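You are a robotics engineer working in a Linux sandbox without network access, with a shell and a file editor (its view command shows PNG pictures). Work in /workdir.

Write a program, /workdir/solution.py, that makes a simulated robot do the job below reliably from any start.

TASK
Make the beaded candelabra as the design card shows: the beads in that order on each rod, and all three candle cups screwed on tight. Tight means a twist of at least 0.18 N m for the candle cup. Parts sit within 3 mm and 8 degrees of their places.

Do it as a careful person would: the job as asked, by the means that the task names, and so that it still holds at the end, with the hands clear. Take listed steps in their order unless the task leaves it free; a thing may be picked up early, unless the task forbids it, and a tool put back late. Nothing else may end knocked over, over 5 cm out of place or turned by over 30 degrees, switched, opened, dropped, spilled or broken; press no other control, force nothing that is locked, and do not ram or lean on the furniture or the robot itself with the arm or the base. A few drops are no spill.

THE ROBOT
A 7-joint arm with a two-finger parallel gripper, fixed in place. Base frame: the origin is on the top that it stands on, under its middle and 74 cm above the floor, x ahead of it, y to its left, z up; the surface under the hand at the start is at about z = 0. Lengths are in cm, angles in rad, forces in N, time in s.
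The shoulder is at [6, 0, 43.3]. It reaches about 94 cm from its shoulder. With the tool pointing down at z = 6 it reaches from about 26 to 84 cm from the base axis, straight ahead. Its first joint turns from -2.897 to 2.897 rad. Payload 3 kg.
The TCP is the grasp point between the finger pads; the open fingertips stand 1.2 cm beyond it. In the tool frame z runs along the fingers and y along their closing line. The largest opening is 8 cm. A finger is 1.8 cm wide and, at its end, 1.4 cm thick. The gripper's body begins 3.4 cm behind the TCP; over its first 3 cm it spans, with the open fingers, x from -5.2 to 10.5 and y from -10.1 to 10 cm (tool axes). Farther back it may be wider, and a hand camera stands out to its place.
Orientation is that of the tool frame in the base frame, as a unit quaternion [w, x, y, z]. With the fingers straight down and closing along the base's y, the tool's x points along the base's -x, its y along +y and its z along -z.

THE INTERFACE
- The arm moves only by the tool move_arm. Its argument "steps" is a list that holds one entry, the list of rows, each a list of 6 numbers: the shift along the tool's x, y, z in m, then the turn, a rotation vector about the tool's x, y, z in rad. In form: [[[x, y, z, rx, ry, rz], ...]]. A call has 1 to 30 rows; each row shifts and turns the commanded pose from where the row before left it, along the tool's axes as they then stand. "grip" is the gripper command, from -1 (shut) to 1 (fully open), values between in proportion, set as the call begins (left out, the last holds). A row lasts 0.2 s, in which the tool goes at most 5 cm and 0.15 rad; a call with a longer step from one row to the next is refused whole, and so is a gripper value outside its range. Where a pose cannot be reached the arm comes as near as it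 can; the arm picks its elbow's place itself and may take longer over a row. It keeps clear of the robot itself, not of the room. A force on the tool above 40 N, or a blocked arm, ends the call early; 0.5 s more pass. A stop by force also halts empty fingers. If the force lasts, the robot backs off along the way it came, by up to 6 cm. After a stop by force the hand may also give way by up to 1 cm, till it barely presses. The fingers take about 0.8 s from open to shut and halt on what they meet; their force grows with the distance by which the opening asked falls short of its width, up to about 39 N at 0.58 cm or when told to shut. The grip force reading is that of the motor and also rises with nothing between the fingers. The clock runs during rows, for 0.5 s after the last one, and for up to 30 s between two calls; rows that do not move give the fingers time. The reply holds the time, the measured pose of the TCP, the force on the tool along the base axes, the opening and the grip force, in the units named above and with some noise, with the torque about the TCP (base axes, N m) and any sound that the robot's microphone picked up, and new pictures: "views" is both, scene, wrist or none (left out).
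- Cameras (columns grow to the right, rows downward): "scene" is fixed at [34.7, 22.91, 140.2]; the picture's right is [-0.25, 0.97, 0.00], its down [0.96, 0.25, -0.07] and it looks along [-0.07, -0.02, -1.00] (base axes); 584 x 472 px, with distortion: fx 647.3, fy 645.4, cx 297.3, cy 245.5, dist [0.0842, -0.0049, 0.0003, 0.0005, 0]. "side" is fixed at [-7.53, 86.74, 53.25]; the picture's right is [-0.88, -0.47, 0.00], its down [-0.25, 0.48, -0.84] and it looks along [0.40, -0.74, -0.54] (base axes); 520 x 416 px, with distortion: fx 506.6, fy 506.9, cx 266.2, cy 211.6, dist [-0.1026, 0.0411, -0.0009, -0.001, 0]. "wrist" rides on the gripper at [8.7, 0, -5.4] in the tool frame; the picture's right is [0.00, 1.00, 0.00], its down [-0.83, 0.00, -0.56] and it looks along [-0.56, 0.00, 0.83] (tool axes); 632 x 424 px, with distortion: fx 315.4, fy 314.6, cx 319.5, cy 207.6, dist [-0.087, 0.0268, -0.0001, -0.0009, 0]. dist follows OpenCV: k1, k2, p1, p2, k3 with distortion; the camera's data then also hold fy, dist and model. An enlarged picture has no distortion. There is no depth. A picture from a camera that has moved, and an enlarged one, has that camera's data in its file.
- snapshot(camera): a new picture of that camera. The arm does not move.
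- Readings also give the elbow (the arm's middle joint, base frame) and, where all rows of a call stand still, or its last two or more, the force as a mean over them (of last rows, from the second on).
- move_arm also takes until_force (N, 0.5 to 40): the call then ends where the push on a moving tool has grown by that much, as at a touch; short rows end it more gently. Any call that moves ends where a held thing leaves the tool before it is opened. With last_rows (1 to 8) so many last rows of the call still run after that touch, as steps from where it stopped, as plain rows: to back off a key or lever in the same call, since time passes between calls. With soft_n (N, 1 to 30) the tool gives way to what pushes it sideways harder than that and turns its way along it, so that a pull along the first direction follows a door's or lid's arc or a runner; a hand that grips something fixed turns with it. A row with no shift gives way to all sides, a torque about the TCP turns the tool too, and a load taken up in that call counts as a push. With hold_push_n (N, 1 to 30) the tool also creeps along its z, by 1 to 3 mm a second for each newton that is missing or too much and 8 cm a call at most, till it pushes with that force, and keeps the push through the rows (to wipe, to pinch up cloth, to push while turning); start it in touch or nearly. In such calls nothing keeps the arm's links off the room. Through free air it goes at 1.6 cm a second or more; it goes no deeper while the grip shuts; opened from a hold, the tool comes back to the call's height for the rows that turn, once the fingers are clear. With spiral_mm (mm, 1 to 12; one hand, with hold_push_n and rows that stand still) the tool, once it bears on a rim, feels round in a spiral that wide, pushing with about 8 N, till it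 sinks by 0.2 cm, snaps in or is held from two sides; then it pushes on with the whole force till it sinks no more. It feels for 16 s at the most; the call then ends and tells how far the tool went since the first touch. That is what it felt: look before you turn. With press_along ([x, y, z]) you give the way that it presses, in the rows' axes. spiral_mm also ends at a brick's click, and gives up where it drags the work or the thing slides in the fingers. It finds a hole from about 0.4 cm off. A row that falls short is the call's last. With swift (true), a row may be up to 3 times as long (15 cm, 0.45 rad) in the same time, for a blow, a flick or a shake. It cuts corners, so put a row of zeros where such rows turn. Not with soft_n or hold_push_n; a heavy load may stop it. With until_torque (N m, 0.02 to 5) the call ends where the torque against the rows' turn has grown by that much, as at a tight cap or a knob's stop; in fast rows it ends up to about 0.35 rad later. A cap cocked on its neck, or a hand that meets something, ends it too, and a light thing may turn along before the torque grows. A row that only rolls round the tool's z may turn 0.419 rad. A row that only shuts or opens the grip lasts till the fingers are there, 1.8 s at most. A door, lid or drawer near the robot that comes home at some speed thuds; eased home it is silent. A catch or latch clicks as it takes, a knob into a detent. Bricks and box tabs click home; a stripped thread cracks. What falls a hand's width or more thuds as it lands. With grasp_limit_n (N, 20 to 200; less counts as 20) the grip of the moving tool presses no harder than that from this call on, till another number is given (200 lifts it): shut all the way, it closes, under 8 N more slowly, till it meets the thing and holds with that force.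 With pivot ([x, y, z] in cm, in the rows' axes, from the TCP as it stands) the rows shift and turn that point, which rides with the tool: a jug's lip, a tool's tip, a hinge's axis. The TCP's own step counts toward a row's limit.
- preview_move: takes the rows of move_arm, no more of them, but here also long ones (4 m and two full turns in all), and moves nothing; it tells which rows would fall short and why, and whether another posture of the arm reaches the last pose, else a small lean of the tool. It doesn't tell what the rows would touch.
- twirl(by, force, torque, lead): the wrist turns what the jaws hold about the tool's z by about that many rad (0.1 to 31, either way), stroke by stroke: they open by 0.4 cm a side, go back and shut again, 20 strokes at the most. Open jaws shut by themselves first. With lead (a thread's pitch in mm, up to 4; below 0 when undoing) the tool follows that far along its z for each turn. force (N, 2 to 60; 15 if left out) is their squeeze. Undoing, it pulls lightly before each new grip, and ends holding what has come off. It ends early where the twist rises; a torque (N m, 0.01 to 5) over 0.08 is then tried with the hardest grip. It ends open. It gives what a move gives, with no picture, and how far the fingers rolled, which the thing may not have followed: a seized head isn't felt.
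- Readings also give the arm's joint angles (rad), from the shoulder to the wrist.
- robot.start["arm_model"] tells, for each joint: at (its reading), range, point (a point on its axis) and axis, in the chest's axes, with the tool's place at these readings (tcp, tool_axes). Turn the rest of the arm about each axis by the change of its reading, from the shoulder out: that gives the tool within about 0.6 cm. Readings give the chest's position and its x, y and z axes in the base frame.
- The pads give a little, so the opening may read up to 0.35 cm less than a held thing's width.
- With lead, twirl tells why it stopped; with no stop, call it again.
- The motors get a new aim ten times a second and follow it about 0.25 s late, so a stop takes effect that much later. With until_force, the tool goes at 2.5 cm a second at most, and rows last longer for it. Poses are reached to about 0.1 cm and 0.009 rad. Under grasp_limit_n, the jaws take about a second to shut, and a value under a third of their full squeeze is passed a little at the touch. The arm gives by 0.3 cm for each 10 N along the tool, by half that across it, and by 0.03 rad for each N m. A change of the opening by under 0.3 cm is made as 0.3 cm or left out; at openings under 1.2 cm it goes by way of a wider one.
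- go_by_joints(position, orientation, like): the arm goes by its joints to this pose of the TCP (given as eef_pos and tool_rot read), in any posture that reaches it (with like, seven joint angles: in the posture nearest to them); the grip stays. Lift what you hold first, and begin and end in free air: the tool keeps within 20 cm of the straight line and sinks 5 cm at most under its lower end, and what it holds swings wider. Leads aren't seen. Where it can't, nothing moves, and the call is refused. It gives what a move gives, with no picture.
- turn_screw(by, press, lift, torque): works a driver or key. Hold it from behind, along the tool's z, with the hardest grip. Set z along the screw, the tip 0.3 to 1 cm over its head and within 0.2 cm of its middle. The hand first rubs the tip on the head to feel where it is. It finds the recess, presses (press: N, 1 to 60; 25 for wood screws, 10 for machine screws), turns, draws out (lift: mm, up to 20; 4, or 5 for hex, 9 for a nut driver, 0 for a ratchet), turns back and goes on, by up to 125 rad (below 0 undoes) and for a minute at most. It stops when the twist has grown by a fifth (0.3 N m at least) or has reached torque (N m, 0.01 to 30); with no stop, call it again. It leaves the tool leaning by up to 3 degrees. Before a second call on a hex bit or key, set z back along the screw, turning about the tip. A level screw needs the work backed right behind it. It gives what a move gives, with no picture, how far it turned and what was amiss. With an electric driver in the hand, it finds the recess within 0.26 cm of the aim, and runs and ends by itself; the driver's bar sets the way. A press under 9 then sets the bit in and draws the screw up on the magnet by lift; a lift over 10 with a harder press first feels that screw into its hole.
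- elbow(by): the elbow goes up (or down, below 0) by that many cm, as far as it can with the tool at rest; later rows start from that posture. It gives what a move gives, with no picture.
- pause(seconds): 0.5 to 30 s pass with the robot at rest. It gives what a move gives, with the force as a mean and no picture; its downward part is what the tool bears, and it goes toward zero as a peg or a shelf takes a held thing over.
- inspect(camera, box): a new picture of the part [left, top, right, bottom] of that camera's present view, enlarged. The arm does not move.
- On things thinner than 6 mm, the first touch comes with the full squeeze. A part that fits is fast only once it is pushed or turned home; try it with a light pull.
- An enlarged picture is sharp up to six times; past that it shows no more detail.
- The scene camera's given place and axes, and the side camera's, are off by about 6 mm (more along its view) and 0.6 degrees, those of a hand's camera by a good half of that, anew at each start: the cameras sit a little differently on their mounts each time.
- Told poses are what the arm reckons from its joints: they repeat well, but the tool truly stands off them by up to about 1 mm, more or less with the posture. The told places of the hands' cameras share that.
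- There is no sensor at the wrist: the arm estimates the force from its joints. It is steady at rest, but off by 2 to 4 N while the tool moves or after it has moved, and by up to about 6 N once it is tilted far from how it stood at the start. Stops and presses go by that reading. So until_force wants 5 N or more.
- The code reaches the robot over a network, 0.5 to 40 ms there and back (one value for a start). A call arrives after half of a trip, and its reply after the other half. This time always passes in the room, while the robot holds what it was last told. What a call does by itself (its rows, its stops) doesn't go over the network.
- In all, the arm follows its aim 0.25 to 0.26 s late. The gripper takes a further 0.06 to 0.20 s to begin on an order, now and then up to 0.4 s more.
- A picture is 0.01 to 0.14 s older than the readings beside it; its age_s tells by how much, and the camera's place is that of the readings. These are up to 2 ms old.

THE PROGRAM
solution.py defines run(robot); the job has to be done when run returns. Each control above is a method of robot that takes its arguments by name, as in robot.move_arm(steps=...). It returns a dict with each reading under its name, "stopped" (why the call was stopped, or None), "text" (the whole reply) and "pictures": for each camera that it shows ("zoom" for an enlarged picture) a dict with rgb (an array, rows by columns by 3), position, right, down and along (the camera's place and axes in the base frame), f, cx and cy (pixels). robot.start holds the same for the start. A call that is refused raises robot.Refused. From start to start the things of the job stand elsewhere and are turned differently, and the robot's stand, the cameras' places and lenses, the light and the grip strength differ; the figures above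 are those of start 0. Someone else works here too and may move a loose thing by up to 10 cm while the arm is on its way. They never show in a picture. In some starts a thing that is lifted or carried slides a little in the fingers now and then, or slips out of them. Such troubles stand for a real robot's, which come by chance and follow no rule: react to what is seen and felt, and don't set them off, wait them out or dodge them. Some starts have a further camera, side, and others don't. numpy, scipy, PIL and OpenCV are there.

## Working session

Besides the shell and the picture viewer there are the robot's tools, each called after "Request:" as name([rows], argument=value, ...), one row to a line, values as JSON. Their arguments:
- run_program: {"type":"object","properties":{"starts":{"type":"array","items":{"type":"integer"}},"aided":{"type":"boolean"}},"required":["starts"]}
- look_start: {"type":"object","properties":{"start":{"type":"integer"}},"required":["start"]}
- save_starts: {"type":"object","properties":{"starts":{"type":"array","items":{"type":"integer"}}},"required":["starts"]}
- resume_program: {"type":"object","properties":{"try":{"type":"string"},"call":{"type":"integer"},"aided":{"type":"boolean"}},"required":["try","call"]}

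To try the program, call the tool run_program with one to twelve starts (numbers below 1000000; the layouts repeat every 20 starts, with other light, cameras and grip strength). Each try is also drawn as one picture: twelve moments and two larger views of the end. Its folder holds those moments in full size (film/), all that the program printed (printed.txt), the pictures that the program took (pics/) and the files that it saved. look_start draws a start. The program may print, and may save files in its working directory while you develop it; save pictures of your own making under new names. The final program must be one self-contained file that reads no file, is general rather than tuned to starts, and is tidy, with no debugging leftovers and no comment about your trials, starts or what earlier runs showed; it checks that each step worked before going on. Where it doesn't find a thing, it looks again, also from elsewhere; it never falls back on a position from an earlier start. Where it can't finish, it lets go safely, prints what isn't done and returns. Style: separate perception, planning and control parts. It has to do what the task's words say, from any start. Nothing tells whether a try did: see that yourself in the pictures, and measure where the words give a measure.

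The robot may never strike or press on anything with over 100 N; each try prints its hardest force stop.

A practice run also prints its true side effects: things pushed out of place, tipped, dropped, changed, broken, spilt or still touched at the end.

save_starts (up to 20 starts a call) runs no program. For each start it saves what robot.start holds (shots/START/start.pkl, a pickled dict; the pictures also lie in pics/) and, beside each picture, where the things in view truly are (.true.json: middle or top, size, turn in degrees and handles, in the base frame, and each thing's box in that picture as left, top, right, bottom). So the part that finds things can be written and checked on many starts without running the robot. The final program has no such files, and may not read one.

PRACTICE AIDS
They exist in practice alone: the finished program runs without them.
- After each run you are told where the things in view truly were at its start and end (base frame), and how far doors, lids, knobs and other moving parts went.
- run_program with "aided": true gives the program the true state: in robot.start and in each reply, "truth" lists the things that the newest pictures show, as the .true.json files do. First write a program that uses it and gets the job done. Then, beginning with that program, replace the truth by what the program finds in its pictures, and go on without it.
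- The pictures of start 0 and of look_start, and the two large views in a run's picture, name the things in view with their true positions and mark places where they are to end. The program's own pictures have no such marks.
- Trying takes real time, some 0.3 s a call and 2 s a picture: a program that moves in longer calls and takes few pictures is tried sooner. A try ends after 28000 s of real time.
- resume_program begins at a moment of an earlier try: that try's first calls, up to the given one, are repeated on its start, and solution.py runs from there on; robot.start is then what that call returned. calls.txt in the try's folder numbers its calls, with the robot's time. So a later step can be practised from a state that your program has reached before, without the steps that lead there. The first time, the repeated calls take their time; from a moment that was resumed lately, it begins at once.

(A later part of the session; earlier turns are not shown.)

```bash
cd /workdir && cat src/00_head.py src/10_facts.py src/20_views.py
```

```text
"""Builds the beaded candelabra: threads the beads on the three rods and screws the cups on.

Lengths are in cm and angles in rad, in the base frame unless a name says otherwise.
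The file has four parts: the facts of the job, perception, planning and control.
"""
from collections import namedtuple
from copy import copy
from dataclasses import dataclass, field, replace
from functools import lru_cache, partial

import cv2
import numpy as np
from scipy.optimize import least_squares
from scipy.spatial.transform import Rotation

UP = np.array([0.0, 0.0, 1.0])


def unit(v):
    v = np.asarray(v, float)
    return v / np.maximum(np.linalg.norm(v, axis=-1, keepdims=True), 1e-9)


def turn(vector):
    return Rotation.from_rotvec(vector).as_matrix()


def turn_onto(a, b):
    """The smallest rotation that takes direction a to direction b."""
    return turn(unit(np.cross(a, b)) * angle_between(a, b))


def angle_between(a, b):
    return np.arccos(np.clip(np.sum(unit(a) * unit(b), -1), -1, 1))


def turn_between(axes, others):
    """The angle of the rotation from one frame to another."""
    return np.arccos(np.clip((np.sum(axes * others, (-1, -2)) - 1) / 2, -1, 1))


def across(axis):
    """Two unit vectors at right angles to the axis and to each other."""
    first = unit(np.cross(axis, [0.377, 0.924, 0.061]))
    return first, np.cross(axis, first)


def spread_directions(count):
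    """Unit vectors spread evenly over the sphere, the upper half first."""
    i = np.arange(count)
    z = 1 - 2 * i / (count - 1)
    r = np.sqrt(1 - z * z)
    return np.column_stack([r * np.cos(2.39996 * i), r * np.sin(2.39996 * i), z])


def ramp(value, low, high):
    return np.clip((value - low) / (high - low), 0, 1)


@dataclass
class Pose:
    """A place of the tool; the columns of `axes` are its x, y and z."""
    position: np.ndarray
    axes: np.ndarray

    def to_base(self, local):
        return self.position + np.asarray(local) @ self.axes.T

    def to_tool(self, points):
        return (points - self.position) @ self.axes

    def moved(self, shift):
        return Pose(self.position + shift, self.axes)

    def raised_to(self, height):
        return self.moved(UP * max(height - self.position[2], 0))

    def drawn_back_to(self, height):
        return self.moved(self.axes[:, 2] * max(height - self.position[2], 0) / self.axes[2, 2])

    def spun(self, angle):
        """Turned about the upright, clockwise as seen from above."""
        return Pose(self.position, turn(-angle * UP) @ self.axes)


# ======================================================================================
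# The job: its parts and their sizes
# ======================================================================================

@dataclass(frozen=True)
class Shape:
    """A turned part. Heights run along its axis from its middle, where it is gripped."""
    radius: float       # where it is gripped
    below: float        # from the middle to the lower end
    above: float        # from the middle to the upper end
    outline: tuple      # (radius, height) points of its convex profile
    rings: tuple        # sharp circular edges: (radius, height, facing, weight)

    @property
    def widest(self):
        return max(r for r, _ in self.outline)

    @property
    def profile(self):
        """The outline with the rim of the lower end."""
        return np.array(self.outline + ((0.7, -self.below),))

    def depth(self, upness):
        """How far it reaches below its middle when its axis has this upward part."""
        upness = np.asarray(upness)[..., None]
        radii, heights = self.profile.T
        return np.max(radii * np.sqrt(np.maximum(1 - upness ** 2, 0)) - heights * upness, -1)


def bead_shape(radius, half, flat):
    h = np.linspace(-half, half, 25)
    r = np.sqrt(radius ** 2 - (radius ** 2 - flat ** 2) * (h / half) ** 2)
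    edges = ((0.27, half - 0.08, 0.7), (0.37, half, 0.4), (flat, half, 0.5))
    rings = tuple((a, s * b, s, w) for s in (1, -1) for a, b, w in edges)
    return Shape(radius, half, half, tuple(zip(r, h)), rings)


ROUND = bead_shape(1.478, 1.25, 0.82)
SHAPES = {
    "gold": bead_shape(1.138, 0.45, 0.92),
    "purple": bead_shape(1.583, 0.55, 1.09),
    "blue": bead_shape(1.187, 1.3, 0.79),
    "teal": ROUND,
    "green": ROUND,
    "cup": Shape(1.29, 2.3, 1.1, ((2.18, -1.2), (2.18, -1.1), (1.29, 1.1)),
                 ((2.18, -1.1, 1, 1.0), (1.29, 1.1, 1, 1.0), (1.09, 1.1, 1, 1.0))),
}

BASE_SIZE, BASE_TOP = (25.0, 8.4), 2.6
FELT_SIZE, MAT_SIZE, MAT_TOP = (20.4, 20.4), (21.0, 21.0), 0.8
ROD_PLACES, ROD_TIPS = (-8.5, 0.0, 8.5), (10.4, 15.1, 10.4)
ROD_RADIUS, DOME_RADIUS = 0.247, 0.23
THREAD_END, THREAD_PITCH, CUP_TRAVEL = 1.45, 0.1, 0.4

Grip = namedtuple("Grip", "height opening")     # on a cup: the TCP's height over its middle, the fingers' gap
BY_SOCKET, BY_RIM = Grip(0.75, 3.5), Grip(-0.7, 5.3)

OUTER_BEADS = ("gold", "teal", "blue", "gold")
MIDDLE_BEADS = ("gold", "green", "purple", "blue", "purple", "green", "gold")
DESIGN = (OUTER_BEADS, MIDDLE_BEADS, OUTER_BEADS)


@dataclass(eq=False)
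class Part:
    kind: str
    centre: np.ndarray
    score: float = 1.0
    axis: np.ndarray = field(default_factory=UP.copy)      # taken as upright till it is seen from close by


@dataclass(eq=False)
class Rod:
    name: str
    design: tuple
    tip: np.ndarray
    beads: int = 0              # how many of its beads are on it
    has_cup: bool = False
    turned: float = 0.0         # how far its cup has been screwed on
    seated: bool = False        # whether the cup has met the beads
    stiff_strokes: int = 0
    tight: bool = False

    def seat(self, count):
        """The point of the rod's axis on top of so many beads."""
        return np.append(self.tip[:2], BASE_TOP + sum(2 * SHAPES[kind].above for kind in self.design[:count]))

    @property
    def bare(self):
        return self.tip[2] - self.seat(self.beads)[2]

    @property
    def top_part(self):
        """The next bead where it belongs or, when all are on, the cup where it is by now."""
        kind = (self.design + ("cup",))[self.beads]
        proud = max(CUP_TRAVEL - self.turned * THREAD_PITCH / (2 * np.pi), 0) if kind == "cup" else 0
        return Part(kind, self.seat(self.beads) + (SHAPES[kind].below + proud) * UP)


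@dataclass
class Slab:
    """A flat rectangular thing on the table: the base or a mat."""
    centre: np.ndarray
    yaw: float
    size: tuple
    top: float
    score: float = 0.0

    @property
    def along(self):
        return np.array([np.cos(self.yaw), np.sin(self.yaw)])

    def outside(self, xy):
        """How far points lie outside the outline; negative inside."""
        d = xy - self.centre
        lengthwise, sideways = d @ self.along, d @ [-self.along[1], self.along[0]]
        return np.maximum(np.abs(lengthwise) - self.size[0] / 2, np.abs(sideways) - self.size[1] / 2)


STAND = Slab(np.array([-10.0, 4.2]), 0.0, (50.0, 35.4), 10.2)      # the plate that the arm stands on



# ======================================================================================
# Perception
# ======================================================================================

class View:
    """A picture with the pose and lens of its camera."""

    def __init__(self, picture, mount=np.zeros(6)):
        u, _, v = np.linalg.svd(np.column_stack([picture[k] for k in ("right", "down", "along")]))
        self.origin = np.asarray(picture["position"], float) + u @ v @ mount[:3]
        self.axes = u @ v @ turn(mount[3:])
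        self.focal = np.array([picture["f"], picture.get("fy", picture["f"])], float)
        self.centre = np.array([picture["cx"], picture["cy"]], float)
        self.dist = np.asarray(picture.get("dist", np.zeros(5)), float)
        self.rgb = np.ascontiguousarray(picture["rgb"])

    def depth(self, points):
        return (points - self.origin) @ self.axes[:, 2]

    def project(self, points):
        local = (points - self.origin) @ self.axes
        flat = local[..., :2] / np.maximum(local[..., 2:], 0.5)
        if self.dist.any():
            r2 = np.sum(flat * flat, -1, keepdims=True)
            x, y = flat[..., :1], flat[..., 1:]
            k1, k2, p1, p2 = self.dist[:4]
            flat = flat * (1 + k1 * r2 + k2 * r2 * r2) + np.concatenate(
                [2 * p1 * x * y + p2 * (r2 + 2 * x * x), p1 * (r2 + 2 * y * y) + 2 * p2 * x * y], -1)
        return flat * self.focal + self.centre

    def local_rays(self, pixels):
        flat = (np.asarray(pixels, float).reshape(-1, 1, 2) - self.centre) / self.focal
        flat = cv2.undistortPointsIter(flat, np.eye(3), self.dist, None, None, (3, 20, 1e-7))[:, 0]
        return np.column_stack([flat, np.ones(len(flat))])

    def rays(self, pixels):
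        return unit(self.local_rays(pixels) @ self.axes.T)


def sample(image, pixels, smooth=True):
    """The image's values at the pixels, zero outside."""
    flat = np.asarray(pixels, np.float32).reshape(-1, 2)
    rows = np.zeros((-(-len(flat) // 1024) * 1024, 2), np.float32)
    rows[:len(flat)] = flat
    values = cv2.remap(image, rows.reshape(-1, 1024, 2), None,
                       cv2.INTER_LINEAR if smooth else cv2.INTER_NEAREST)
    return values.reshape(len(rows), -1)[:len(flat)].reshape(pixels.shape[:-1] + image.shape[2:])


def chroma(rgb):
    """Logarithms of red over green and of green over blue, which shading leaves alone."""
    log = np.log(cv2.GaussianBlur(rgb.astype(np.float32), (0, 0), 0.7) + 4)
    return log[..., 0] - log[..., 1], log[..., 1] - log[..., 2]


class Palette:
    """Tells the colours apart, with the camera's colour cast taken from the table top."""

    def __init__(self, images):
        rg, gb = np.concatenate([np.reshape(chroma(im[::3, ::3]), (2, -1)) for im in images], 1)
        wood = (rg > 0.18) & (rg < 0.5) & (gb > 0.3) & (gb < 0.8)
        self.cast = np.median(rg[wood]) - 0.32, np.median(gb[wood]) - 0.47

    def classes(self, rgb):
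        """For each colour, how surely each pixel has it, from 0 to 1."""
        rg, gb = chroma(rgb)
        rg, gb = rg - 0.7 * self.cast[0], gb - 0.7 * self.cast[1]
        yellow = gb - 1.4 * rg
        gold = ramp(yellow, 0.14, 0.28) * ramp(rg, -0.16, -0.08)
        return {
            "gold": gold,
            "cup": gold,
            "green": ramp(-rg, 0.08, 0.2) * ramp(gb + 0.35 * rg, 0.0, 0.15),
            "teal": ramp(-rg, 0.12, 0.25) * ramp(-gb - 0.35 * rg, -0.1, 0.05) * ramp(gb, -0.28, -0.15),
            "blue": ramp(-gb, 0.2, 0.35) * ramp(-rg - 0.12 * gb, -0.05, 0.05),
            "purple": ramp(-gb, 0.08, 0.2) * ramp(rg + 0.2 * gb, 0.0, 0.1),
            "wood": ramp(rg, 0.2, 0.25) * ramp(gb, 0.27, 0.33) * ramp(-yellow, -0.28, -0.14),
            "grey": ramp(-np.hypot(rg - 0.1, gb - 0.11), -0.24, -0.15),
        }
```

```bash
cd /workdir && cat src/25_survey.py src/30_fit.py
```

```text
CELL = 0.25
GRID_ORIGIN = np.array([-30.0, -75.0])
GRID = np.stack(np.meshgrid(np.arange(520), np.arange(620), indexing="ij"), -1) * CELL + GRID_ORIGIN


def cells(xy):
    """Points as (column, row) of the maps of the table."""
    return ((np.asarray(xy)[..., :2] - GRID_ORIGIN) / CELL)[..., ::-1]


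def disc(radius):
    reach = int(radius / CELL + 1e-6)
    i, j = np.mgrid[-reach:reach + 1, -reach:reach + 1]
    return (np.hypot(i, j) * CELL <= radius + 1e-6).astype(np.uint8)


def clear_of_fingers(shape):
    """The part of a whole hand picture that the open fingers leave free."""
    mask = np.ones(shape[:2], np.uint8)
    left = np.array([[0, 424], [0, 365], [105, 315], [125, 275], [220, 275], [220, 390], [140, 424]])
    cv2.fillPoly(mask, [left, np.column_stack([640 - left[:, 0], left[:, 1]])], 0)
    return mask


def calibrate(pictures, palette):
    """The error of the hand camera's told pose, and the points in space that were matched.

    Matched rays have to meet, and those that end on wood have to meet on the table top.
    """
    views, features = [View(p) for p in pictures], []
    sift, matcher = cv2.SIFT_create(1500, contrastThreshold=0.015), cv2.BFMatcher()
    for view in views:
        points, codes = sift.detectAndCompute(cv2.cvtColor(view.rgb, cv2.COLOR_RGB2GRAY),
                                              clear_of_fingers(view.rgb.shape))
        pixels = np.array([p.pt for p in points]).reshape(-1, 2)
        wood = sample(cv2.blur(palette.classes(view.rgb)["wood"], (5, 5)), pixels) > 0.8 if points else []
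        features.append((view.local_rays(pixels) if points else [], codes, wood))
    pairs = [(i, j, features[i][0][m.queryIdx], features[j][0][m.trainIdx], features[i][2][m.queryIdx])
             for i in range(len(views)) for j in range(i)
             if min(len(features[i][0]), len(features[j][0])) > 10
             and np.linalg.norm(views[i].origin - views[j].origin) < 35
             for m, other in matcher.knnMatch(features[i][1], features[j][1], k=2)
             if m.distance < 0.7 * other.distance]
    origins, axes = np.array([v.origin for v in views]), np.array([v.axes for v in views])

    def meet(mount, first, second, ray_a, ray_b):
        places, frames = origins + axes @ mount[:3], axes @ turn(mount[3:])
        u = unit(np.einsum("nij,nj->ni", frames[first], ray_a))
        v = unit(np.einsum("nij,nj->ni", frames[second], ray_b))
        baseline, normal = places[second] - places[first], np.cross(u, v)
        sine = np.linalg.norm(normal, axis=1) + 1e-9
        reach = np.sum(np.cross(baseline, v) * normal, 1) / sine ** 2
        return np.sum(baseline * normal, 1) / sine, places[first] + reach[:, None] * u, sine

    *matches, wood = map(np.array, zip(*pairs))
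    miss, points, _ = meet(np.zeros(6), *matches)
    keep = (np.abs(miss) < 2.5) & (points[:, 2] > -3) & (points[:, 2] < 32)
    matches, wood = [m[keep] for m in matches], wood[keep]

    def errors(mount):
        miss, points, sine = meet(mount, *matches)
        return np.concatenate([miss, 0.7 * (points[:, 2] * sine)[wood], 0.1 * mount[:3], 5 * mount[3:]])

    mount = np.zeros(6)
    for tolerance in (0.3, 0.06):
        mount = least_squares(errors, mount, loss="cauchy", f_scale=tolerance, x_scale=[1] * 3 + [0.02] * 3).x
    miss, points, sine = meet(mount, *matches)
    return mount, points[(np.abs(miss) < 0.12) & (sine > 0.15)]


class Survey:
    """Whole hand pictures from several places, laid over each other on level planes."""

    def __init__(self, views, palette):
        self.views = views
        self.classes = [{k: (255 * c).astype(np.uint8) for k, c in palette.classes(v.rgb).items()} for v in views]
        self.mask = clear_of_fingers(views[0].rgb.shape)

    def plane(self, view, height, stride=1):
        """Where the cells of a level plane fall in a picture, and whether they show in it."""
        coarse = GRID[::4, ::4] + (4 - stride) / 2 * CELL
        points = np.dstack([coarse, np.full(coarse.shape[:2], height)])
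        ahead = view.depth(points) > 0.5 * np.linalg.norm(points - view.origin, axis=-1)
        pixels = np.where(ahead[..., None], view.project(points), -1e5).astype(np.float32)
        pixels = cv2.resize(pixels, None, fx=4 / stride, fy=4 / stride)
        return pixels, cv2.remap(self.mask, pixels, None, cv2.INTER_NEAREST)

    def mosaic(self, names, height):
        """For each colour its mean over the pictures, on the level plane of that height."""
        sums, count = {name: np.zeros(GRID.shape[:2], np.float32) for name in names}, 0.7
        for view, classes in zip(self.views, self.classes):
            pixels, shown = self.plane(view, height)
            weight = shown * (view.origin[2] ** 2 / (np.sum((GRID - view.origin[:2]) ** 2, -1)
                                                     + view.origin[2] ** 2)).astype(np.float32) ** 2
            count = count + 4 * weight
            for name in names:
                sums[name] += cv2.remap(classes[name], pixels, None, cv2.INTER_LINEAR) * weight * (4 / 255)
        return {name: total / count for name, total in sums.items()}


def find_slabs(survey, size, top, count, taken=()):
    """Grey rectangles of a known size, by their inside against a band around them."""
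    grey = survey.mosaic(["grey"], top)["grey"]
    small = cv2.resize(grey, None, fx=0.25, fy=0.25, interpolation=cv2.INTER_AREA)
    around = np.dstack(np.mgrid[-18:19, -18:19]).astype(float)
    yaws = np.arange(0, np.pi / 2 if size[0] == size[1] else np.pi, 0.06)
    scores = []
    for yaw in yaws:
        outside = Slab(np.zeros(2), yaw, size, top).outside(around)
        inner, band = outside < -0.3, (outside > 0.5) & (outside < 2.7)
        scores.append(cv2.filter2D(small, -1, (inner / inner.sum() - band / band.sum()).astype(np.float32)))
    best, turned, places, slabs = np.max(scores, 0), np.argmax(scores, 0), GRID[::4, ::4] + 1.5 * CELL, []
    for _ in range(count):
        for other in list(taken) + slabs:
            best[other.outside(places) < size[1] / 3] = -1
        at = np.unravel_index(np.argmax(best), best.shape)
        slabs.append(fit_slab(grey, Slab(places[at], yaws[turned[at]], size, top, best[at])))
    return slabs


def fit_slab(grey, slab):
    """Moves a rectangle till its sides lie on the steps in the map."""
    t = np.linspace(-1, 1, 30)[:, None]
    half = np.array(slab.size) / 2
    sides = [(np.array(n), np.array(n[::-1])) for n in ((1, 0), (-1, 0), (0, 1), (0, -1))]
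    edge = np.concatenate([n * half + t * s * (half - 1.8) for n, s in sides])
    normals = np.repeat([n for n, _ in sides], len(t), 0)
    pose, rng = np.append(slab.centre, slab.yaw), np.random.default_rng(0)
    for size in np.geomspace(0.7, 0.03, 14):
        trials = pose + rng.normal(0, size, (120, 3)) * [1, 1, 0.1]
        cos, sin = np.cos(trials[:, 2:]), np.sin(trials[:, 2:])
        inside, beyond = (sample(grey, cells(np.stack(
            [trials[:, :1] + cos * p[:, 0] - sin * p[:, 1], trials[:, 1:2] + sin * p[:, 0] + cos * p[:, 1]], -1)))
            for p in (edge + side * max(size, 0.3) * normals for side in (-1, 1)))
        pose = trials[np.argsort(-np.mean(inside - beyond, 1))[:8]].mean(0)
    return Slab(pose[:2], pose[2], slab.size, slab.top, slab.score)


def find_parts(survey, base, mats, card):
    """Round spots of a part's colour and size, best first. Weak ones may be something else."""
    low = survey.mosaic(["gold", "purple"], 1.1)
    high = survey.mosaic(["blue", "teal", "green", "cup"], 1.8)
    raised = survey.mosaic(list(SHAPES), BASE_TOP + 1)
    on_base = base.outside(GRID) < -0.3
    barred = card.covers(GRID, -0.2) if card else np.zeros(GRID.shape[:2], bool)
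    for place in ROD_PLACES:
        barred |= np.linalg.norm(GRID - base.centre - place * base.along, axis=-1) < 1.8
    parts = []
    for kind, colour in {**low, **high}.items():
        shape = SHAPES[kind]
        radius = shape.widest
        ring = disc(radius + 1.3).astype(np.float32)
        spot = np.pad(disc(radius - 0.2), (len(ring) - len(disc(radius - 0.2))) // 2).astype(np.float32)
        ring -= np.pad(disc(radius + 0.55), (len(ring) - len(disc(radius + 0.55))) // 2)
        kernel = spot / spot.sum() - 1.6 * ring / ring.sum()
        score = np.where(on_base, cv2.filter2D(raised[kind], -1, kernel), cv2.filter2D(colour, -1, kernel))
        score[barred] = 0
        for at in zip(*np.nonzero((score > 0.13) & (score == cv2.dilate(score, disc(radius * 1.3))))):
            floor = max([s.top for s in [base, *mats] if s.outside(GRID[at]) < 0], default=0.0)
            parts.append(Part(kind, np.append(GRID[at], floor + shape.below), float(score[at])))
    parts.sort(key=lambda p: -p.score)
    return [p for i, p in enumerate(parts) if not any(
        p.kind in ("gold", "cup") and q.kind in ("gold", "cup") and np.linalg.norm((p.centre - q.centre)[:2]) < 2
        for q in parts[:i])]


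@dataclass
class Card:
    """The leaning design card: a point of its foot, its level axes, its slope and its extent."""
    foot: np.ndarray
    back: np.ndarray
    slope: float
    sides: tuple
    top: float

    def beside(self, xy):
        """How far points lie beyond the card's left or right edge; negative between them."""
        sideways = (xy - self.foot) @ [-self.back[1], self.back[0]]
        return np.maximum(self.sides[0] - sideways, sideways - self.sides[1])

    def covers(self, xy, ahead=0.0):
        """Whether points lie under or behind the card, or up to so far ahead of it."""
        return (self.beside(xy) < 0) & ((xy - self.foot) @ self.back > -ahead)

    def distance(self, points):
        face = (points[..., 2] - (points[..., :2] - self.foot) @ self.back * self.slope) / np.hypot(1, self.slope)
        return np.maximum(np.maximum(face, points[..., 2] - self.top), self.beside(points[..., :2]))


def find_card(points):
    """The sloping plane that holds most of the matched points above the parts."""
    points, rng, best = points[points[:, 2] > 3.5], np.random.default_rng(0), np.zeros(0, bool)
    for _ in range(300 if len(points) > 40 else 0):
        a, b, c = points[rng.choice(len(points), 3, replace=False)]
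        normal = unit(np.cross(b - a, c - a))
        near = np.abs((points - a) @ normal) < 0.3
        if 0.2 < abs(normal[2]) < 0.85 and near.sum() > best.sum():
            best = near
    if best.sum() < 40:
        return None
    points = points[best]
    middle = points.mean(0)
    normal = np.linalg.svd(points - middle, full_matrices=False)[2][2]
    back = unit(-normal[:2] * np.sign(normal[2]))
    slope = np.linalg.norm(normal[:2]) / abs(normal[2])
    sideways = (points - middle)[:, :2] @ [-back[1], back[0]]
    return Card(middle[:2] - back * middle[2] / slope, back, slope,
                tuple(np.percentile(sideways, [1, 99]) + [-4, 4]), max(np.percentile(points[:, 2], 99) + 3, 26))


def map_clutter(survey, slabs, parts, card):
    """Heights of all that is neither table, slab nor part, carved out by the rays that reach those."""
    known = (STAND.outside(GRID) < 7) | np.any([slab.outside(GRID) < 0.3 for slab in slabs], 0)
    if card:
        known |= card.covers(GRID, 3.5) & ~card.covers(GRID, -card.top / card.slope)
    grounds = []
    for view, classes in zip(survey.views, survey.classes):
        ground = (np.maximum(classes["wood"], classes["gold"]) > 127).astype(np.uint8)
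        for slab in slabs:
            sideways = np.array([-slab.along[1], slab.along[0]])
            corners = np.array([[*(slab.centre + a * slab.along * slab.size[0] + b * sideways * slab.size[1]), z]
                                for a in np.linspace(-0.5, 0.5, 5) for b in np.linspace(-0.5, 0.5, 5)
                                for z in (0, slab.top)])
            corners = corners[view.depth(corners) > 0.5 * np.linalg.norm(corners - view.origin, axis=1)]
            if len(corners):
                cv2.fillConvexPoly(ground, cv2.convexHull(np.rint(view.project(corners)).astype(np.int32)), 1)
        for part in parts:
            if view.depth(part.centre) > 10:
                cv2.circle(ground, tuple(int(v) for v in view.project(part.centre)),
                           int(1.25 * SHAPES[part.kind].radius * view.focal[0] / view.depth(part.centre)), 1, -1)
        grounds.append(cv2.morphologyEx(ground, cv2.MORPH_OPEN, np.ones((5, 5), np.uint8)))

    def solid(height):
        free = shown = 0
        for view, ground in zip(survey.views, grounds):
            pixels, inside = survey.plane(view, height, 2)
            free, shown = free + inside * cv2.remap(ground, pixels, None, cv2.INTER_NEAREST), shown + inside
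        return (free < np.where(shown > 8, 2, 1)), shown

    footprint = cv2.morphologyEx(solid(0.3)[0].astype(np.uint8), cv2.MORPH_OPEN, np.ones((3, 3), np.uint8))
    near = cv2.dilate(footprint, disc(1.0)) > 0
    heights, standing = np.where(footprint, 1.0, 0.0).astype(np.float32), footprint > 0
    for level in np.arange(1.0, 27.0):
        filled, shown = solid(level)
        standing = filled & near & (cv2.dilate(standing.astype(np.uint8), np.ones((3, 3), np.uint8)) > 0) \
            & (standing | (shown > 2) & (level < 13))
        heights[standing] = level + 1
    heights = cv2.resize(heights, None, fx=2, fy=2, interpolation=cv2.INTER_NEAREST)
    return np.where(known, 0, heights).astype(np.float32)


class Evidence:
    """The edges in one enlarged picture and, for a part, where its colour is."""

    def __init__(self, view, near, colour=None):
        self.view = view
        self.scale = view.focal[0] / view.depth(near)
        log = cv2.GaussianBlur(np.log(view.rgb.astype(np.float32) + 6), (0, 0), 1.3)
        dx, dy = (cv2.Sobel(log, -1, *order) / 8 for order in ((1, 0), (0, 1)))
        a, b = np.sum(dx * dx - dy * dy, -1), np.sum(2 * dx * dy, -1)
        energy = np.hypot(a, b) + 1e-12
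        strength, way = np.sqrt(energy), np.arctan2(b, a) / 2
        grid = np.dstack(np.meshgrid(np.arange(a.shape[1]), np.arange(a.shape[0])))
        step = np.dstack([np.cos(way), np.sin(way)])
        crest = (strength >= sample(strength, grid + step)) & (strength > sample(strength, grid - step))
        weight = crest * energy / (energy + (3 * np.median(strength) + 0.003) ** 2)
        self.edges = np.dstack([weight * a / energy, weight * b / energy]).astype(np.float32)
        self.colour = np.zeros(a.shape, np.float32) if colour is None else colour.astype(np.float32)
        self.levels = {}

    def level(self, blur):
        """Edge directions and colour, smoothed over `blur` cm."""
        if blur not in self.levels:
            sigma = max(blur * self.scale, 1.0)
            edges = cv2.GaussianBlur(self.edges, (0, 0), sigma) * sigma * 2.4
            edges /= np.maximum(np.linalg.norm(edges, axis=-1, keepdims=True), 1)
            self.levels[blur] = edges, cv2.GaussianBlur(self.colour, (0, 0), sigma)
        return self.levels[blur]

    def lines(self, points, tangents):
        """Short lines in space as pixels with normals."""
        pixels = self.view.project(points)
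        along = unit(self.view.project(points + 0.01 * tangents) - pixels)
        return pixels.astype(np.float32), np.stack([along[..., 1], -along[..., 0]], -1).astype(np.float32)

    def part_contours(self, shape, centres, axes, count=64):
        """Pixels, normals and weights of a part's outline and rings, and the outline's length."""
        eye = self.view.origin - centres
        reach = np.linalg.norm(eye, axis=-1, keepdims=True)
        sight, axis = (eye / reach)[:, None], axes[:, None]
        phase = (np.arange(count) + 0.5) * 2 * np.pi / count
        cos, sin = np.cos(phase)[:, None], np.sin(phase)[:, None]
        first = unit(np.cross(self.view.axes[:, 1], sight))
        outward = cos * first + sin * np.cross(sight, first)
        normal = unit(outward + sight * shape.radius / reach[:, None])
        lean = np.sum(normal * axis, -1, keepdims=True)
        profile = np.array(shape.outline)
        table = np.linspace(-1, 1, 201)
        touch = profile[np.argmax(np.sqrt(1 - table ** 2)[:, None] * profile[:, 0]
                                  + table[:, None] * profile[:, 1], 1)]
        touch = touch[np.rint(lean[..., 0] * 100 + 100).astype(int)]
        points = [centres[:, None] + touch[..., :1] * unit(normal - lean * axis) + touch[..., 1:] * axis]
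        tangents = [np.cross(sight, outward)]
        weights = [np.full(lean.shape[:2], 1.0 / count)]
        first, second = across(axis)
        radial = cos[::2] * first + sin[::2] * second
        for radius, height, facing, weight in shape.rings:
            middle = centres[:, None] + height * axis
            seen = facing * np.sum(unit(self.view.origin - middle) * axis, -1)
            points.append(middle + radius * radial)
            tangents.append(np.cross(axis, radial))
            weights.append(np.repeat(ramp(seen, 0.1, 0.3) * weight * 2 / count, radial.shape[1], 1))
        pixels, normals = self.lines(np.concatenate(points, 1), np.concatenate(tangents, 1))
        normals[:, :count] *= np.sign(np.sum(
            normals[:, :count] * (pixels[:, :count] - pixels[:, :count].mean(1, keepdims=True)), -1))[..., None]
        return pixels, normals, np.concatenate(weights, 1), count

    def rod_contours(self, tips, bare):
        """The same for the end of a rod: its dome, its sides and both edges of its thread."""
        sight = unit(self.view.origin - tips[0])
        side = unit(np.cross(UP, sight))
        toward, arc = np.cross(side, UP), np.linspace(0.15, np.pi - 0.15, 16)[:, None]
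        drops = np.linspace(DOME_RADIUS, min(bare, 2.4), 14)[:, None]
        pieces = [(s * ROD_RADIUS * side - drops * UP, UP + 0 * drops, 0.3) for s in (1, -1)]
        for bulge, radius, drop, weight in ((np.cross(sight, side), DOME_RADIUS, DOME_RADIUS, 0.4),
                                            (toward, DOME_RADIUS, DOME_RADIUS, 0.2),
                                            (toward, ROD_RADIUS, THREAD_END, 0.25 * (bare > 1.6))):
            pieces.append((radius * (np.cos(arc) * side + np.sin(arc) * bulge) - drop * UP,
                           np.cos(arc) * bulge - np.sin(arc) * side, weight))
        points, tangents = (np.concatenate([piece[i] for piece in pieces]) for i in (0, 1))
        weights = np.concatenate([np.full(len(p), weight / len(p)) for p, _, weight in pieces])
        return *self.lines(tips[:, None] + points, tangents), weights / weights.sum(), 0

    def match(self, pixels, normals, weights, outline, blur):
        """How well contours lie on edges, and how well the outline encloses the colour."""
        edges, colour = self.level(blur)
        nx, ny = normals[..., 0], normals[..., 1]
        found = sample(edges, pixels)
        score = np.sum(weights * (found[..., 0] * (nx * nx - ny * ny) + found[..., 1] * 2 * nx * ny - 0.15), -1)
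        if outline:
            rim, step = pixels[..., :outline, :], normals[..., :outline, :] * np.float32((0.05 + blur) * self.scale)
            score += 0.6 * np.mean(sample(colour, rim - step) - sample(colour, rim + step), -1)
        return score

    def search(self, contours, guess, span, blur):
        """For each set of contours its best match over sideways shifts, and the shifted place."""
        steps = np.arange(-span, span + 0.01, 1.25 * blur)
        shifts = np.dstack(np.meshgrid(steps, steps)).reshape(-1, 2)
        scores = np.array([self.match(contours[0] + np.float32(s * self.scale), *contours[1:], blur) for s in shifts])
        return scores.max(0), guess + shifts[scores.argmax(0)] @ self.view.axes[:, :2].T


def climb(score, start, spread, stages):
    """Improves a guess by ever closer random trials. Returns it with its score."""
    rng = np.random.default_rng(0)
    for blur, rounds in stages:
        for size in np.geomspace(1.0, 0.3, rounds) * blur:
            trials = start + rng.normal(0, size, (90, len(spread))) @ spread
            trials[0] = start
            scores = score(trials, blur)
            start = trials[np.argsort(-scores)[:6]].mean(0)
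    return start, scores.max()


def refine_part(shape, evidence, pose, stages):
    """Improves a part's middle and axis, given as six numbers, on one picture."""
    def score(trials, blur):
        return evidence.match(*evidence.part_contours(shape, trials[:, :3], unit(trials[:, 3:])), blur)

    sight, spread = unit(evidence.view.origin - pose[:3]), np.eye(6)
    spread[:3, :3] = 0.6 * np.eye(3) + 1.3 * np.outer(sight, sight)
    return climb(score, np.append(pose[:3], unit(pose[3:])), spread, stages)


def triangulate(sightings, height=None, depth_error=0.015):
    """The point that suits pairs of camera place and seen point, and a known height."""
    normal, target = np.zeros((3, 3)), np.zeros(3)
    if height is not None:
        normal, target = np.outer(UP, UP) / 0.06 ** 2, UP * height / 0.06 ** 2
    for origin, point in sightings:
        along = np.outer(unit(point - origin), unit(point - origin))
        weight = ((np.eye(3) - along) / 0.002 ** 2 + along / depth_error ** 2) / np.sum((point - origin) ** 2)
        normal, target = normal + weight, target + weight @ point
    return np.linalg.solve(normal, target)


def axis_gap(kind, a, b):
    """The angle between two axes; a bead is the same either way up."""
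    angle = angle_between(a, b)
    return angle if kind == "cup" else np.minimum(angle, np.pi - angle)


@dataclass
class Fit:
    """A part as the pictures show it."""
    sightings: list
    axis: np.ndarray
    score: float

    @property
    def centre(self):
        return triangulate(self.sightings)

    def centre_near(self, expected):
        """The middle, with its distance from the camera taken from an expected place if the picture agrees."""
        origin, point = self.sightings[-1]
        sight = unit(point - origin)
        further = (expected - point) @ sight
        agrees = abs(further) < 0.4 and np.linalg.norm(expected - point - further * sight) < 0.2
        return point + 0.75 * further * sight * agrees


def fit_part(kind, evidence, guess, axes, span, likely=None):
    """Finds a part near a guess, with its axis near one of those given; in doubt, near the likely one."""
    def doubt(axis):
        return 0.0 if likely is None else 0.35 * np.minimum(axis_gap(kind, axis, likely), 0.6)

    shape, found = SHAPES[kind], []
    scores, places = zip(*(e.search(e.part_contours(shape, np.tile(guess, (len(axes), 1)), axes, 32), guess, span, 0.08)
                           for e in evidence))
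    scores = np.mean(scores, 0) - doubt(axes)
    while len(found) < 4 and scores.max() > -1:
        best = np.argmax(scores)
        poses, matches = zip(*(refine_part(shape, e, np.append(p[best], axes[best]), ((0.08, 4), (0.035, 4)))
                               for e, p in zip(evidence, places)))
        axis = unit(np.sum(poses, 0)[3:])
        found.append((np.mean(matches) - max(angle_between(p[3:], axis) for p in poses), axis, poses))
        scores[axis_gap(kind, axes, axes[best]) < 0.35] = -1
    score, _, poses = max(found, key=lambda f: f[0] - doubt(f[1]))
    poses = [refine_part(shape, e, p, ((0.035, 3), (0.015, 6)))[0] for e, p in zip(evidence, poses)]
    axis = unit(sum(unit(p[3:]) * e.scale for e, p in zip(evidence, poses)))
    return Fit([(e.view.origin, p[:3]) for e, p in zip(evidence, poses)], axis, score)


def fit_rod(evidence, rod, span):
    """A sighting of a rod's tip near where it is thought to be, with its score."""
    def score(tips, blur):
        return evidence.match(*evidence.rod_contours(tips, rod.bare), blur)

    _, places = evidence.search(evidence.rod_contours(rod.tip[None], rod.bare), rod.tip, span, 0.035)
    tip, match = climb(score, places[0], evidence.view.axes[:, :2].T, ((0.035, 2), (0.015, 4)))
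    return (evidence.view.origin, tip), match
```

```bash
cd /workdir && cat src/40_arm_model.py src/45_world.py src/60_arm.py
```

```text
# ======================================================================================
# Planning
# ======================================================================================

SHOULDER = np.array([6.0, 0.0, 43.3])
UPPER_ARM, FOREARM, ELBOW_OFFSET, WRIST_OFFSET, HAND_LENGTH = 31.6, 38.4, 8.25, 8.8, 20.7
JOINT_LOW = np.array([-2.862, -1.728, -2.862, 0.105, -2.862, -0.576, -3.648])
JOINT_HIGH = np.array([2.862, 1.728, 2.862, 3.037, 2.862, 3.124, 2.077])
COLUMN_RADIUS, LINK_RADIUS = 8.5, 6.5
DOWN = np.diag([-1.0, 1.0, -1.0])
TOOL_X, TOOL_Y, TOOL_Z = np.eye(3)
FINGER_REACH = 1.15
CAMERA_PLACE = np.array([8.7, 0.0, -5.4])


Links = namedtuple("Links", "positions axes elbows wrists wrist_axes")


def forward_kinematics(joints):
    """For rows of joint angles: the tool's positions and axes, the elbows, and the wrists with their axes."""
    steps = [turn(np.outer(joints[:, i], TOOL_Y if i % 2 else TOOL_Z)) for i in range(7)]
    upper = steps[0] @ steps[1] @ steps[2]
    elbows = SHOULDER + upper @ [ELBOW_OFFSET, 0, UPPER_ARM]
    fore = upper @ steps[3]
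    wrists = elbows + fore @ [-ELBOW_OFFSET, 0, FOREARM]
    hand = fore @ steps[4] @ steps[5]
    return Links(wrists + hand @ [-WRIST_OFFSET, 0, HAND_LENGTH], hand @ steps[6], elbows, wrists, hand[..., 1])


def shoulder_room(joints):
    """For rows of joint angles: how far the wrist and the last link stay outside the zone round the shoulder."""
    links, axis = forward_kinematics(joints), turn(np.outer(joints[:, 0], UP)) @ TOOL_Y
    points = np.array([links.wrists + side * links.wrist_axes for side in (-5, 5)]
                      + [links.positions - back * links.axes[..., 2] for back in (12, 17, 22, 27)]) - SHOULDER
    distances = np.linalg.norm(points - np.clip(np.sum(points * axis, -1, keepdims=True), -6, 6) * axis, axis=-1)
    return np.minimum(distances[:2].min(0) - 15.0, distances[2:].min(0) - 13.5)


def inverse_kinematics(pose, count=120):
    """Rows of joint angles that reach a pose, for evenly spread angles of the last joint."""
    q7 = np.linspace(JOINT_LOW[6], JOINT_HIGH[6], count)
    x6, z6 = np.outer(np.cos(q7), pose.axes[:, 0]) - np.outer(np.sin(q7), pose.axes[:, 1]), pose.axes[:, 2]
    y6 = np.cross(z6, x6)
    wrist = pose.position - HAND_LENGTH * z6 + WRIST_OFFSET * x6 - SHOULDER
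    upper, fore = np.hypot(UPPER_ARM, ELBOW_OFFSET), np.hypot(FOREARM, ELBOW_OFFSET)
    rows = []
    with np.errstate(invalid="ignore", divide="ignore"):
        q4 = (np.arccos((np.sum(wrist ** 2, 1) - upper ** 2 - fore ** 2) / (2 * upper * fore))
              + np.arctan2(ELBOW_OFFSET, UPPER_ARM) + np.arctan2(ELBOW_OFFSET, FOREARM))
        wrist_x = ELBOW_OFFSET * (np.cos(q4) - 1) - UPPER_ARM * np.sin(q4)
        wrist_z = ELBOW_OFFSET * np.sin(q4) + UPPER_ARM * np.cos(q4) + FOREARM
        a, b = wrist @ z6, -np.sum(wrist * x6, 1)
        for branch in (1, -1):
            q6 = (np.arctan2(b, a) + branch * np.arccos(wrist_z / np.hypot(a, b)) + 1.8) % (2 * np.pi) - 1.8
            z5 = np.outer(np.cos(q6), z6) - np.sin(q6)[:, None] * x6
            x5, x4 = np.cross(y6, z5), (wrist - wrist_z[:, None] * z5) / wrist_x[:, None]
            y4 = np.cross(z5, x4)
            q5 = np.arctan2(np.sum(x5 * y4, 1), np.sum(x5 * x4, 1))
            z3 = np.cos(q4)[:, None] * z5 - np.sin(q4)[:, None] * x4
            for lean in (1, -1):
                q1 = np.arctan2(lean * z3[:, 1], lean * z3[:, 0])
                y2 = np.column_stack([-np.sin(q1), np.cos(q1), 0 * q1])
                q3 = np.arctan2(-np.sum(y4 * np.cross(y2, z3), 1), np.sum(y4 * y2, 1))
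                rows.append(np.column_stack([q1, lean * np.arccos(z3[:, 2]), q3, q4, q5, q6, q7]))
        rows = np.concatenate(rows)
        return rows[np.all((rows > JOINT_LOW) & (rows < JOINT_HIGH), 1)]


def box_points(low, high, step):
    """Points on the faces of a box in the tool frame, but for the face toward the wrist."""
    ranges = [np.linspace(a, b, int(np.ceil((b - a) / s)) + 1) for a, b, s in zip(low, high, (step, step, 1.5 * step))]
    points = np.stack(np.meshgrid(*ranges), -1).reshape(-1, 3)
    return points[np.any(np.isclose(points, low)[:, :2], 1) | np.any(np.isclose(points, high), 1)]


def hand_body():
    """Points on the gripper's body, its camera and the last link, in the tool frame."""
    boxes = (((-3.2, -10.2, -10.5), (3.2, 10.2, -3.4)), ((-5.2, -1.7, -9.5), (-3.2, 1.7, -4.2)),
             ((7.0, -1.7, -9.0), (11.6, 1.7, -4.4)), ((3.2, -1.0, -11.5), (8.5, 1.0, -5.5)),
             ((-4.0, 4.0, -16.0), (4.0, 8.8, -11.0)))
    link = [(4.7 * np.cos(a), 4.7 * np.sin(a), z) for a in np.arange(0, 6.2, 0.4) for z in np.arange(-25.5, -10, 3)]
    return np.concatenate([box_points(low, high, 1.61) for low, high in boxes] + [link])


@lru_cache(None)
def finger_points(opening):
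    one = np.concatenate([box_points((-0.9, 0, -1.0), (0.9, 1.4, FINGER_REACH), 0.72),
                          box_points((-1.05, 0, -3.4), (1.05, 2.4, -1.4), 1.2)]) + TOOL_Y * opening / 2
    return np.concatenate([one, one * [1, -1, 1]])


BODY_POINTS = hand_body()


def prism_distance(sideways, above):
    """The distance to an upright prism, from those to its wall and to its top."""
    return np.where((sideways > 0) & (above > 0), np.hypot(sideways, above), np.maximum(sideways, above))


class World:
    """All that stands on the table, and how far points in space are from it."""
    FAR = 4.0       # greater distances are not told apart

    def __init__(self, base, mats, card, clutter, parts, rods):
        self.base, self.mats, self.card, self.parts, self.rods = base, mats, card, parts, rods
        self.slack = 0.0        # how far the hand may enter the clutter's hull, which is wider than the clutter
        free = [(clutter <= z).astype(np.uint8) for z in range(32)]
        beside = [np.minimum(cv2.distanceTransform(f, cv2.DIST_L2, 5) * CELL, self.FAR) for f in free]
        self.clutter = np.array(
            [np.min([np.hypot(beside[z - k], max(k - 1, 0)) for k in range(min(z, 4) + 1)], 0)
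             - np.clip(clutter - z - 0.5, 0, cv2.distanceTransform(1 - free[z], cv2.DIST_L2, 5) * CELL)
             for z in range(32)], np.float32)

    def with_slack(self, slack):
        world = copy(self)
        world.slack = slack
        return world

    def without(self, part):
        world = copy(self)
        world.parts = [other for other in self.parts if other is not part]
        return world

    def floor(self, xy, margin=0.0):
        """The height of the table, a mat or the base under points."""
        return np.max([slab.top * (slab.outside(xy[..., :2]) < margin) for slab in (self.base, *self.mats)], 0)

    def resting_heights(self, part):
        """The least and the greatest height at which a part's middle lies if it rests on what is under it."""
        phase = np.linspace(0, 2 * np.pi, 32)[:, None, None]
        first, second = across(part.axis)
        radii, heights = SHAPES[part.kind].profile.T[..., None]
        skin = (radii * (np.cos(phase) * first + np.sin(phase) * second) + heights * part.axis).reshape(-1, 3)
        return [np.max(self.floor(part.centre + skin, margin) - skin[:, 2]) for margin in (-0.25, 0.25)]

    def pillars(self, without):
        """The rods with their loads, the loose parts and the arm's column as (place, radius, top)."""
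        yield SHOULDER[:2], COLUMN_RADIUS, 52.0
        cup = SHAPES["cup"]
        for rod in self.rods:
            if rod is not without:
                seat = rod.seat(rod.beads)[2]
                yield rod.tip[:2], 1.55 if rod.beads else 0.0, seat
                if rod.has_cup:
                    yield rod.tip[:2], cup.widest, seat + 1.3
                    yield rod.tip[:2], cup.radius, seat + cup.below + cup.above
                yield rod.tip[:2], 0.75, rod.tip[2]
        for part in self.parts:
            if part is not without:
                shape = SHAPES[part.kind]
                yield part.centre[:2], shape.widest, part.centre[2] + shape.above + 0.2

    def distance(self, points, without=None):
        """The distance of points from all but the table, the mats and one rod or part."""
        flat = points.reshape(-1, 3)
        x, y, z = np.array(flat.T, np.float32, order="C")
        index = (z, (x - GRID_ORIGIN[0]) / CELL + 0.5, (y - GRID_ORIGIN[1]) / CELL + 0.5)
        nearest = self.clutter.ravel()[np.ravel_multi_index([i.astype(int) for i in index], self.clutter.shape, "clip")]
        nearest += self.slack
        for slab in (self.base, STAND):
            near = np.flatnonzero(z < slab.top + self.FAR)
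            nearest[near] = np.minimum(nearest[near], prism_distance(slab.outside(flat[near, :2]), z[near] - slab.top))
        if self.card:
            nearest = np.minimum(nearest, self.card.distance(flat))
        low, high = (np.array([extreme(x), extreme(y), extreme(z)]) for extreme in (np.min, np.max))
        for place, radius, top in self.pillars(without):
            reach = radius + self.FAR
            if low[2] < top + self.FAR and np.all((place > low[:2] - reach) & (place < high[:2] + reach)):
                square = (x - float(place[0])) ** 2 + (y - float(place[1])) ** 2
                near = np.flatnonzero((square < reach ** 2) & (z < top + self.FAR))
                nearest[near] = np.minimum(nearest[near], prism_distance(np.sqrt(square[near]) - radius, z[near] - top))
        return nearest.reshape(points.shape[:-1])

    def above_floor(self, points, margin):
        """The height of points over what lies under them, as far as it is small."""
        heights = points[..., 2].copy()
        low = heights < BASE_TOP + 2.5
        heights[low] -= self.floor(points[low], margin)
        return heights

    def body_room(self, positions, axes):
        """For poses of the hand: the room round its body."""
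        points = positions[:, None] + BODY_POINTS @ np.swapaxes(axes, 1, 2)
        return np.minimum(self.distance(points), self.above_floor(points, 0.5)).min(1)

    def finger_room(self, positions, axes, opening, target=None):
        """For poses of the hand: the room round its fingers, under them, and under them if a mat lay nearer."""
        points = positions[:, None] + finger_points(round(opening, 1)) @ np.swapaxes(axes, 1, 2)
        return self.distance(points, target).min(1), *(self.above_floor(points, m).min(1) for m in (0.0, 0.3))

    def link_room(self, joints):
        """For rows of joint angles: the room round the forearm and the wrist."""
        positions, axes, elbows, wrists, sides = forward_kinematics(joints)
        centres = np.stack([(elbows + wrists) / 2, (elbows + 3 * wrists) / 4 + 6 * sides, wrists + 7 * sides, wrists,
                            positions - HAND_LENGTH * axes[..., 2]], 1)
        points = (centres[:, :, None] + LINK_RADIUS * spread_directions(30)[8:]).reshape(len(joints), -1, 3)
        return np.minimum(self.distance(points), points[..., 2] - MAT_TOP).min(1)

    @property
    def transit_height(self):
        """The height of the TCP at which the hand and its load pass over the candelabra."""
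        return ROD_TIPS[1] + 4 + 2.5 * self.rods[1].has_cup


# ======================================================================================
# Control
# ======================================================================================

STILL = [0.0] * 6
FAST_TURN = 0.145       # rad a row
TOUCH_N, SLIDE_N, BUMP_N, STRAIN_N = 6, 7, 9, 14
LIGHT_GRIP_N, HARD_GRIP_N = 20, 200


class Setback(Exception):
    """A step did not work. The job goes on after a fresh look at the table."""


class Arm:
    """The robot's controls in terms of poses. Rows start from the commanded pose, kept in `aim`."""

    def __init__(self, robot):
        self.robot, self.reading = robot, robot.start
        self.aim, self.shut = self.pose, False

    @property
    def pose(self):
        turned = Rotation.from_quat(np.roll(self.reading["tool_rot"], -1))
        return Pose(np.array(self.reading["eef_pos"], float), turned.as_matrix())

    @property
    def joints(self):
        return np.array(self.reading["joint angles"], float)

    @property
    def holding(self):
        return self.shut and self.reading["finger_gap"] > 0.5

    def run(self, rows, **options):
        try:
            self.reading = self.robot.move_arm(steps=[rows], **options)
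        except self.robot.Refused as refusal:
            raise Setback(f"a move was refused: {refusal}") from refusal
        return not self.reading["stopped"]

    @staticmethod
    def rows(start, goal, step, angle=0.1):
        shift = goal.position - start.position
        spin = Rotation.from_matrix(start.axes.T @ goal.axes).as_rotvec()
        count = int(max(1, np.ceil(np.linalg.norm(shift) / step), np.ceil(np.linalg.norm(spin) / angle)))
        return [[*map(float, shift @ start.axes @ turn(spin * i / count) / count / 100), *map(float, spin / count)]
                for i in range(count)]

    def can_reach(self, *poses):
        """Whether straight moves lead through these poses."""
        rows = [row for a, b in zip((self.aim, *poses), poses) for row in self.rows(a, b, 20)]
        return len(rows) <= 30 and "would fall short" not in self.robot.preview_move(steps=[rows])

    def move(self, goal, step=3.0, angle=0.1, **options):
        """Goes straight to a pose, by `step` cm and `angle` rad a row. Tells whether it got there."""
        start, rows = self.aim, self.rows(self.aim, goal, step, angle)
        arrived = all(self.run(rows[i:i + 30], **options) for i in range(0, len(rows), 30))
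        if not arrived:
            way = unit(goal.position - start.position)
            on_line = start.moved(way * ((self.pose.position - start.position) @ way))
            goal = on_line if "row's line" in self.reading["stopped"] else self.pose
        self.take_aim(goal)
        return arrived

    def take_aim(self, expected):
        pose = self.pose
        near = np.linalg.norm(pose.position - expected.position) < 0.35
        self.aim = expected if near and turn_between(pose.axes, expected.axes) < 0.03 else pose

    def creep(self, goal, way, halts):
        """Comes up to a pose from the side `way`, taking out the arm's own error at each halt."""
        correction = np.zeros(3)
        for distance in halts:
            wanted = goal.moved(distance * way)
            if not self.move(wanted.moved(correction), 0.5 if distance > 1.0 else 0.2, until_force=TOUCH_N):
                return False
            correction = self.aim.position - self.pose.position
        return True

    def swing(self, goal, stops):
        """Goes to a pose by turning the joints evenly from stop to stop. Tells whether it got there."""
        path = joint_path([self.joints, *stops], 0.8)
        poses = [*map(Pose, *forward_kinematics(path)[:2])][:-1] + [goal]
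        for pose, like in zip(poses, path):
            try:
                self.reading = self.robot.go_by_joints(
                    position=pose.position.tolist(), like=like.tolist(),
                    orientation=np.roll(Rotation.from_matrix(pose.axes).as_quat(), 1).tolist())
            except self.robot.Refused:
                return False
            self.take_aim(pose)
            if self.reading["stopped"]:
                return False
        return True

    def settle(self):
        self.run([STILL])

    def open(self, opening):
        self.shut = False
        self.run([STILL], grip=float(min(opening / 4 - 1, 1)))

    def close(self, force=LIGHT_GRIP_N):
        self.shut = True
        self.run([STILL], grip=-1, grasp_limit_n=force)

    def screw(self, angle, **options):
        """Turns along the thread. Returns how far it got."""
        start = self.aim
        goal = start.spun(angle).moved(-angle * THREAD_PITCH / (2 * np.pi) * UP)
        self.move(goal, angle=FAST_TURN, until_force=STRAIN_N, **options)
        return turn_between(start.axes, self.aim.axes)

    def twist_after(self, angle):
        """Turns a short step along the thread and reads the twist."""
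        self.screw(angle)
        return self.reading["moment"][2]

    def wring(self, angle, torque, idle):
        """Turns in short steps till the twist is that much over its idle reading. Returns the most it met."""
        twists, most = [0.0] * 4, 0.0
        for _ in range(int(angle / 0.07)):
            twists.append(self.twist_after(0.07) - idle)
            most = max(most, np.mean(twists[-4:]))
            if self.reading["stopped"]:
                return 0.0
            if most > torque:
                break
        return most


class Camera:
    """The hand camera, with its colours and its mount as learnt from the first pictures."""

    def __init__(self, arm):
        self.arm, self.palette, self.mount = arm, None, np.zeros(6)
        self.last = self.last_pose = None

    def picture(self):
        self.arm.settle()
        self.last, self.last_pose = self.arm.robot.snapshot(camera="wrist")["pictures"]["wrist"], self.arm.pose
        return self.last

    def box(self, point, radius):
        """The part of the present view that shows a ball, or None if it is out of view."""
        view, point = View(self.last, self.mount), self.last_pose.to_base(self.arm.pose.to_tool(point))
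        if view.depth(point) < 0.6 * np.linalg.norm(point - view.origin):
            return None
        pixel, half = view.project(point), max(radius * view.focal[0] / view.depth(point), 35)
        size, halves = np.array(view.rgb.shape[1::-1]) - 1, np.array([1.5, 1]) * half
        if np.any(pixel < 0.6 * half) or np.any(pixel > size - 0.6 * half):
            return None
        corner = np.clip(pixel - halves, 0, np.maximum(size - 2 * halves, 0))
        return [*corner.tolist(), *np.minimum(corner + 2 * halves, size).tolist()]

    def zoom(self, point, radius, kind=None):
        """An enlarged picture of a place, made ready for fitting."""
        self.arm.settle()
        box = self.box(point, radius)
        if box is None:
            raise Setback("the place to look at is out of view")
        view = View(self.arm.robot.inspect(camera="wrist", box=box)["pictures"]["zoom"], self.mount)
        return Evidence(view, point, self.palette.classes(view.rgb)[kind] if kind else None)
```

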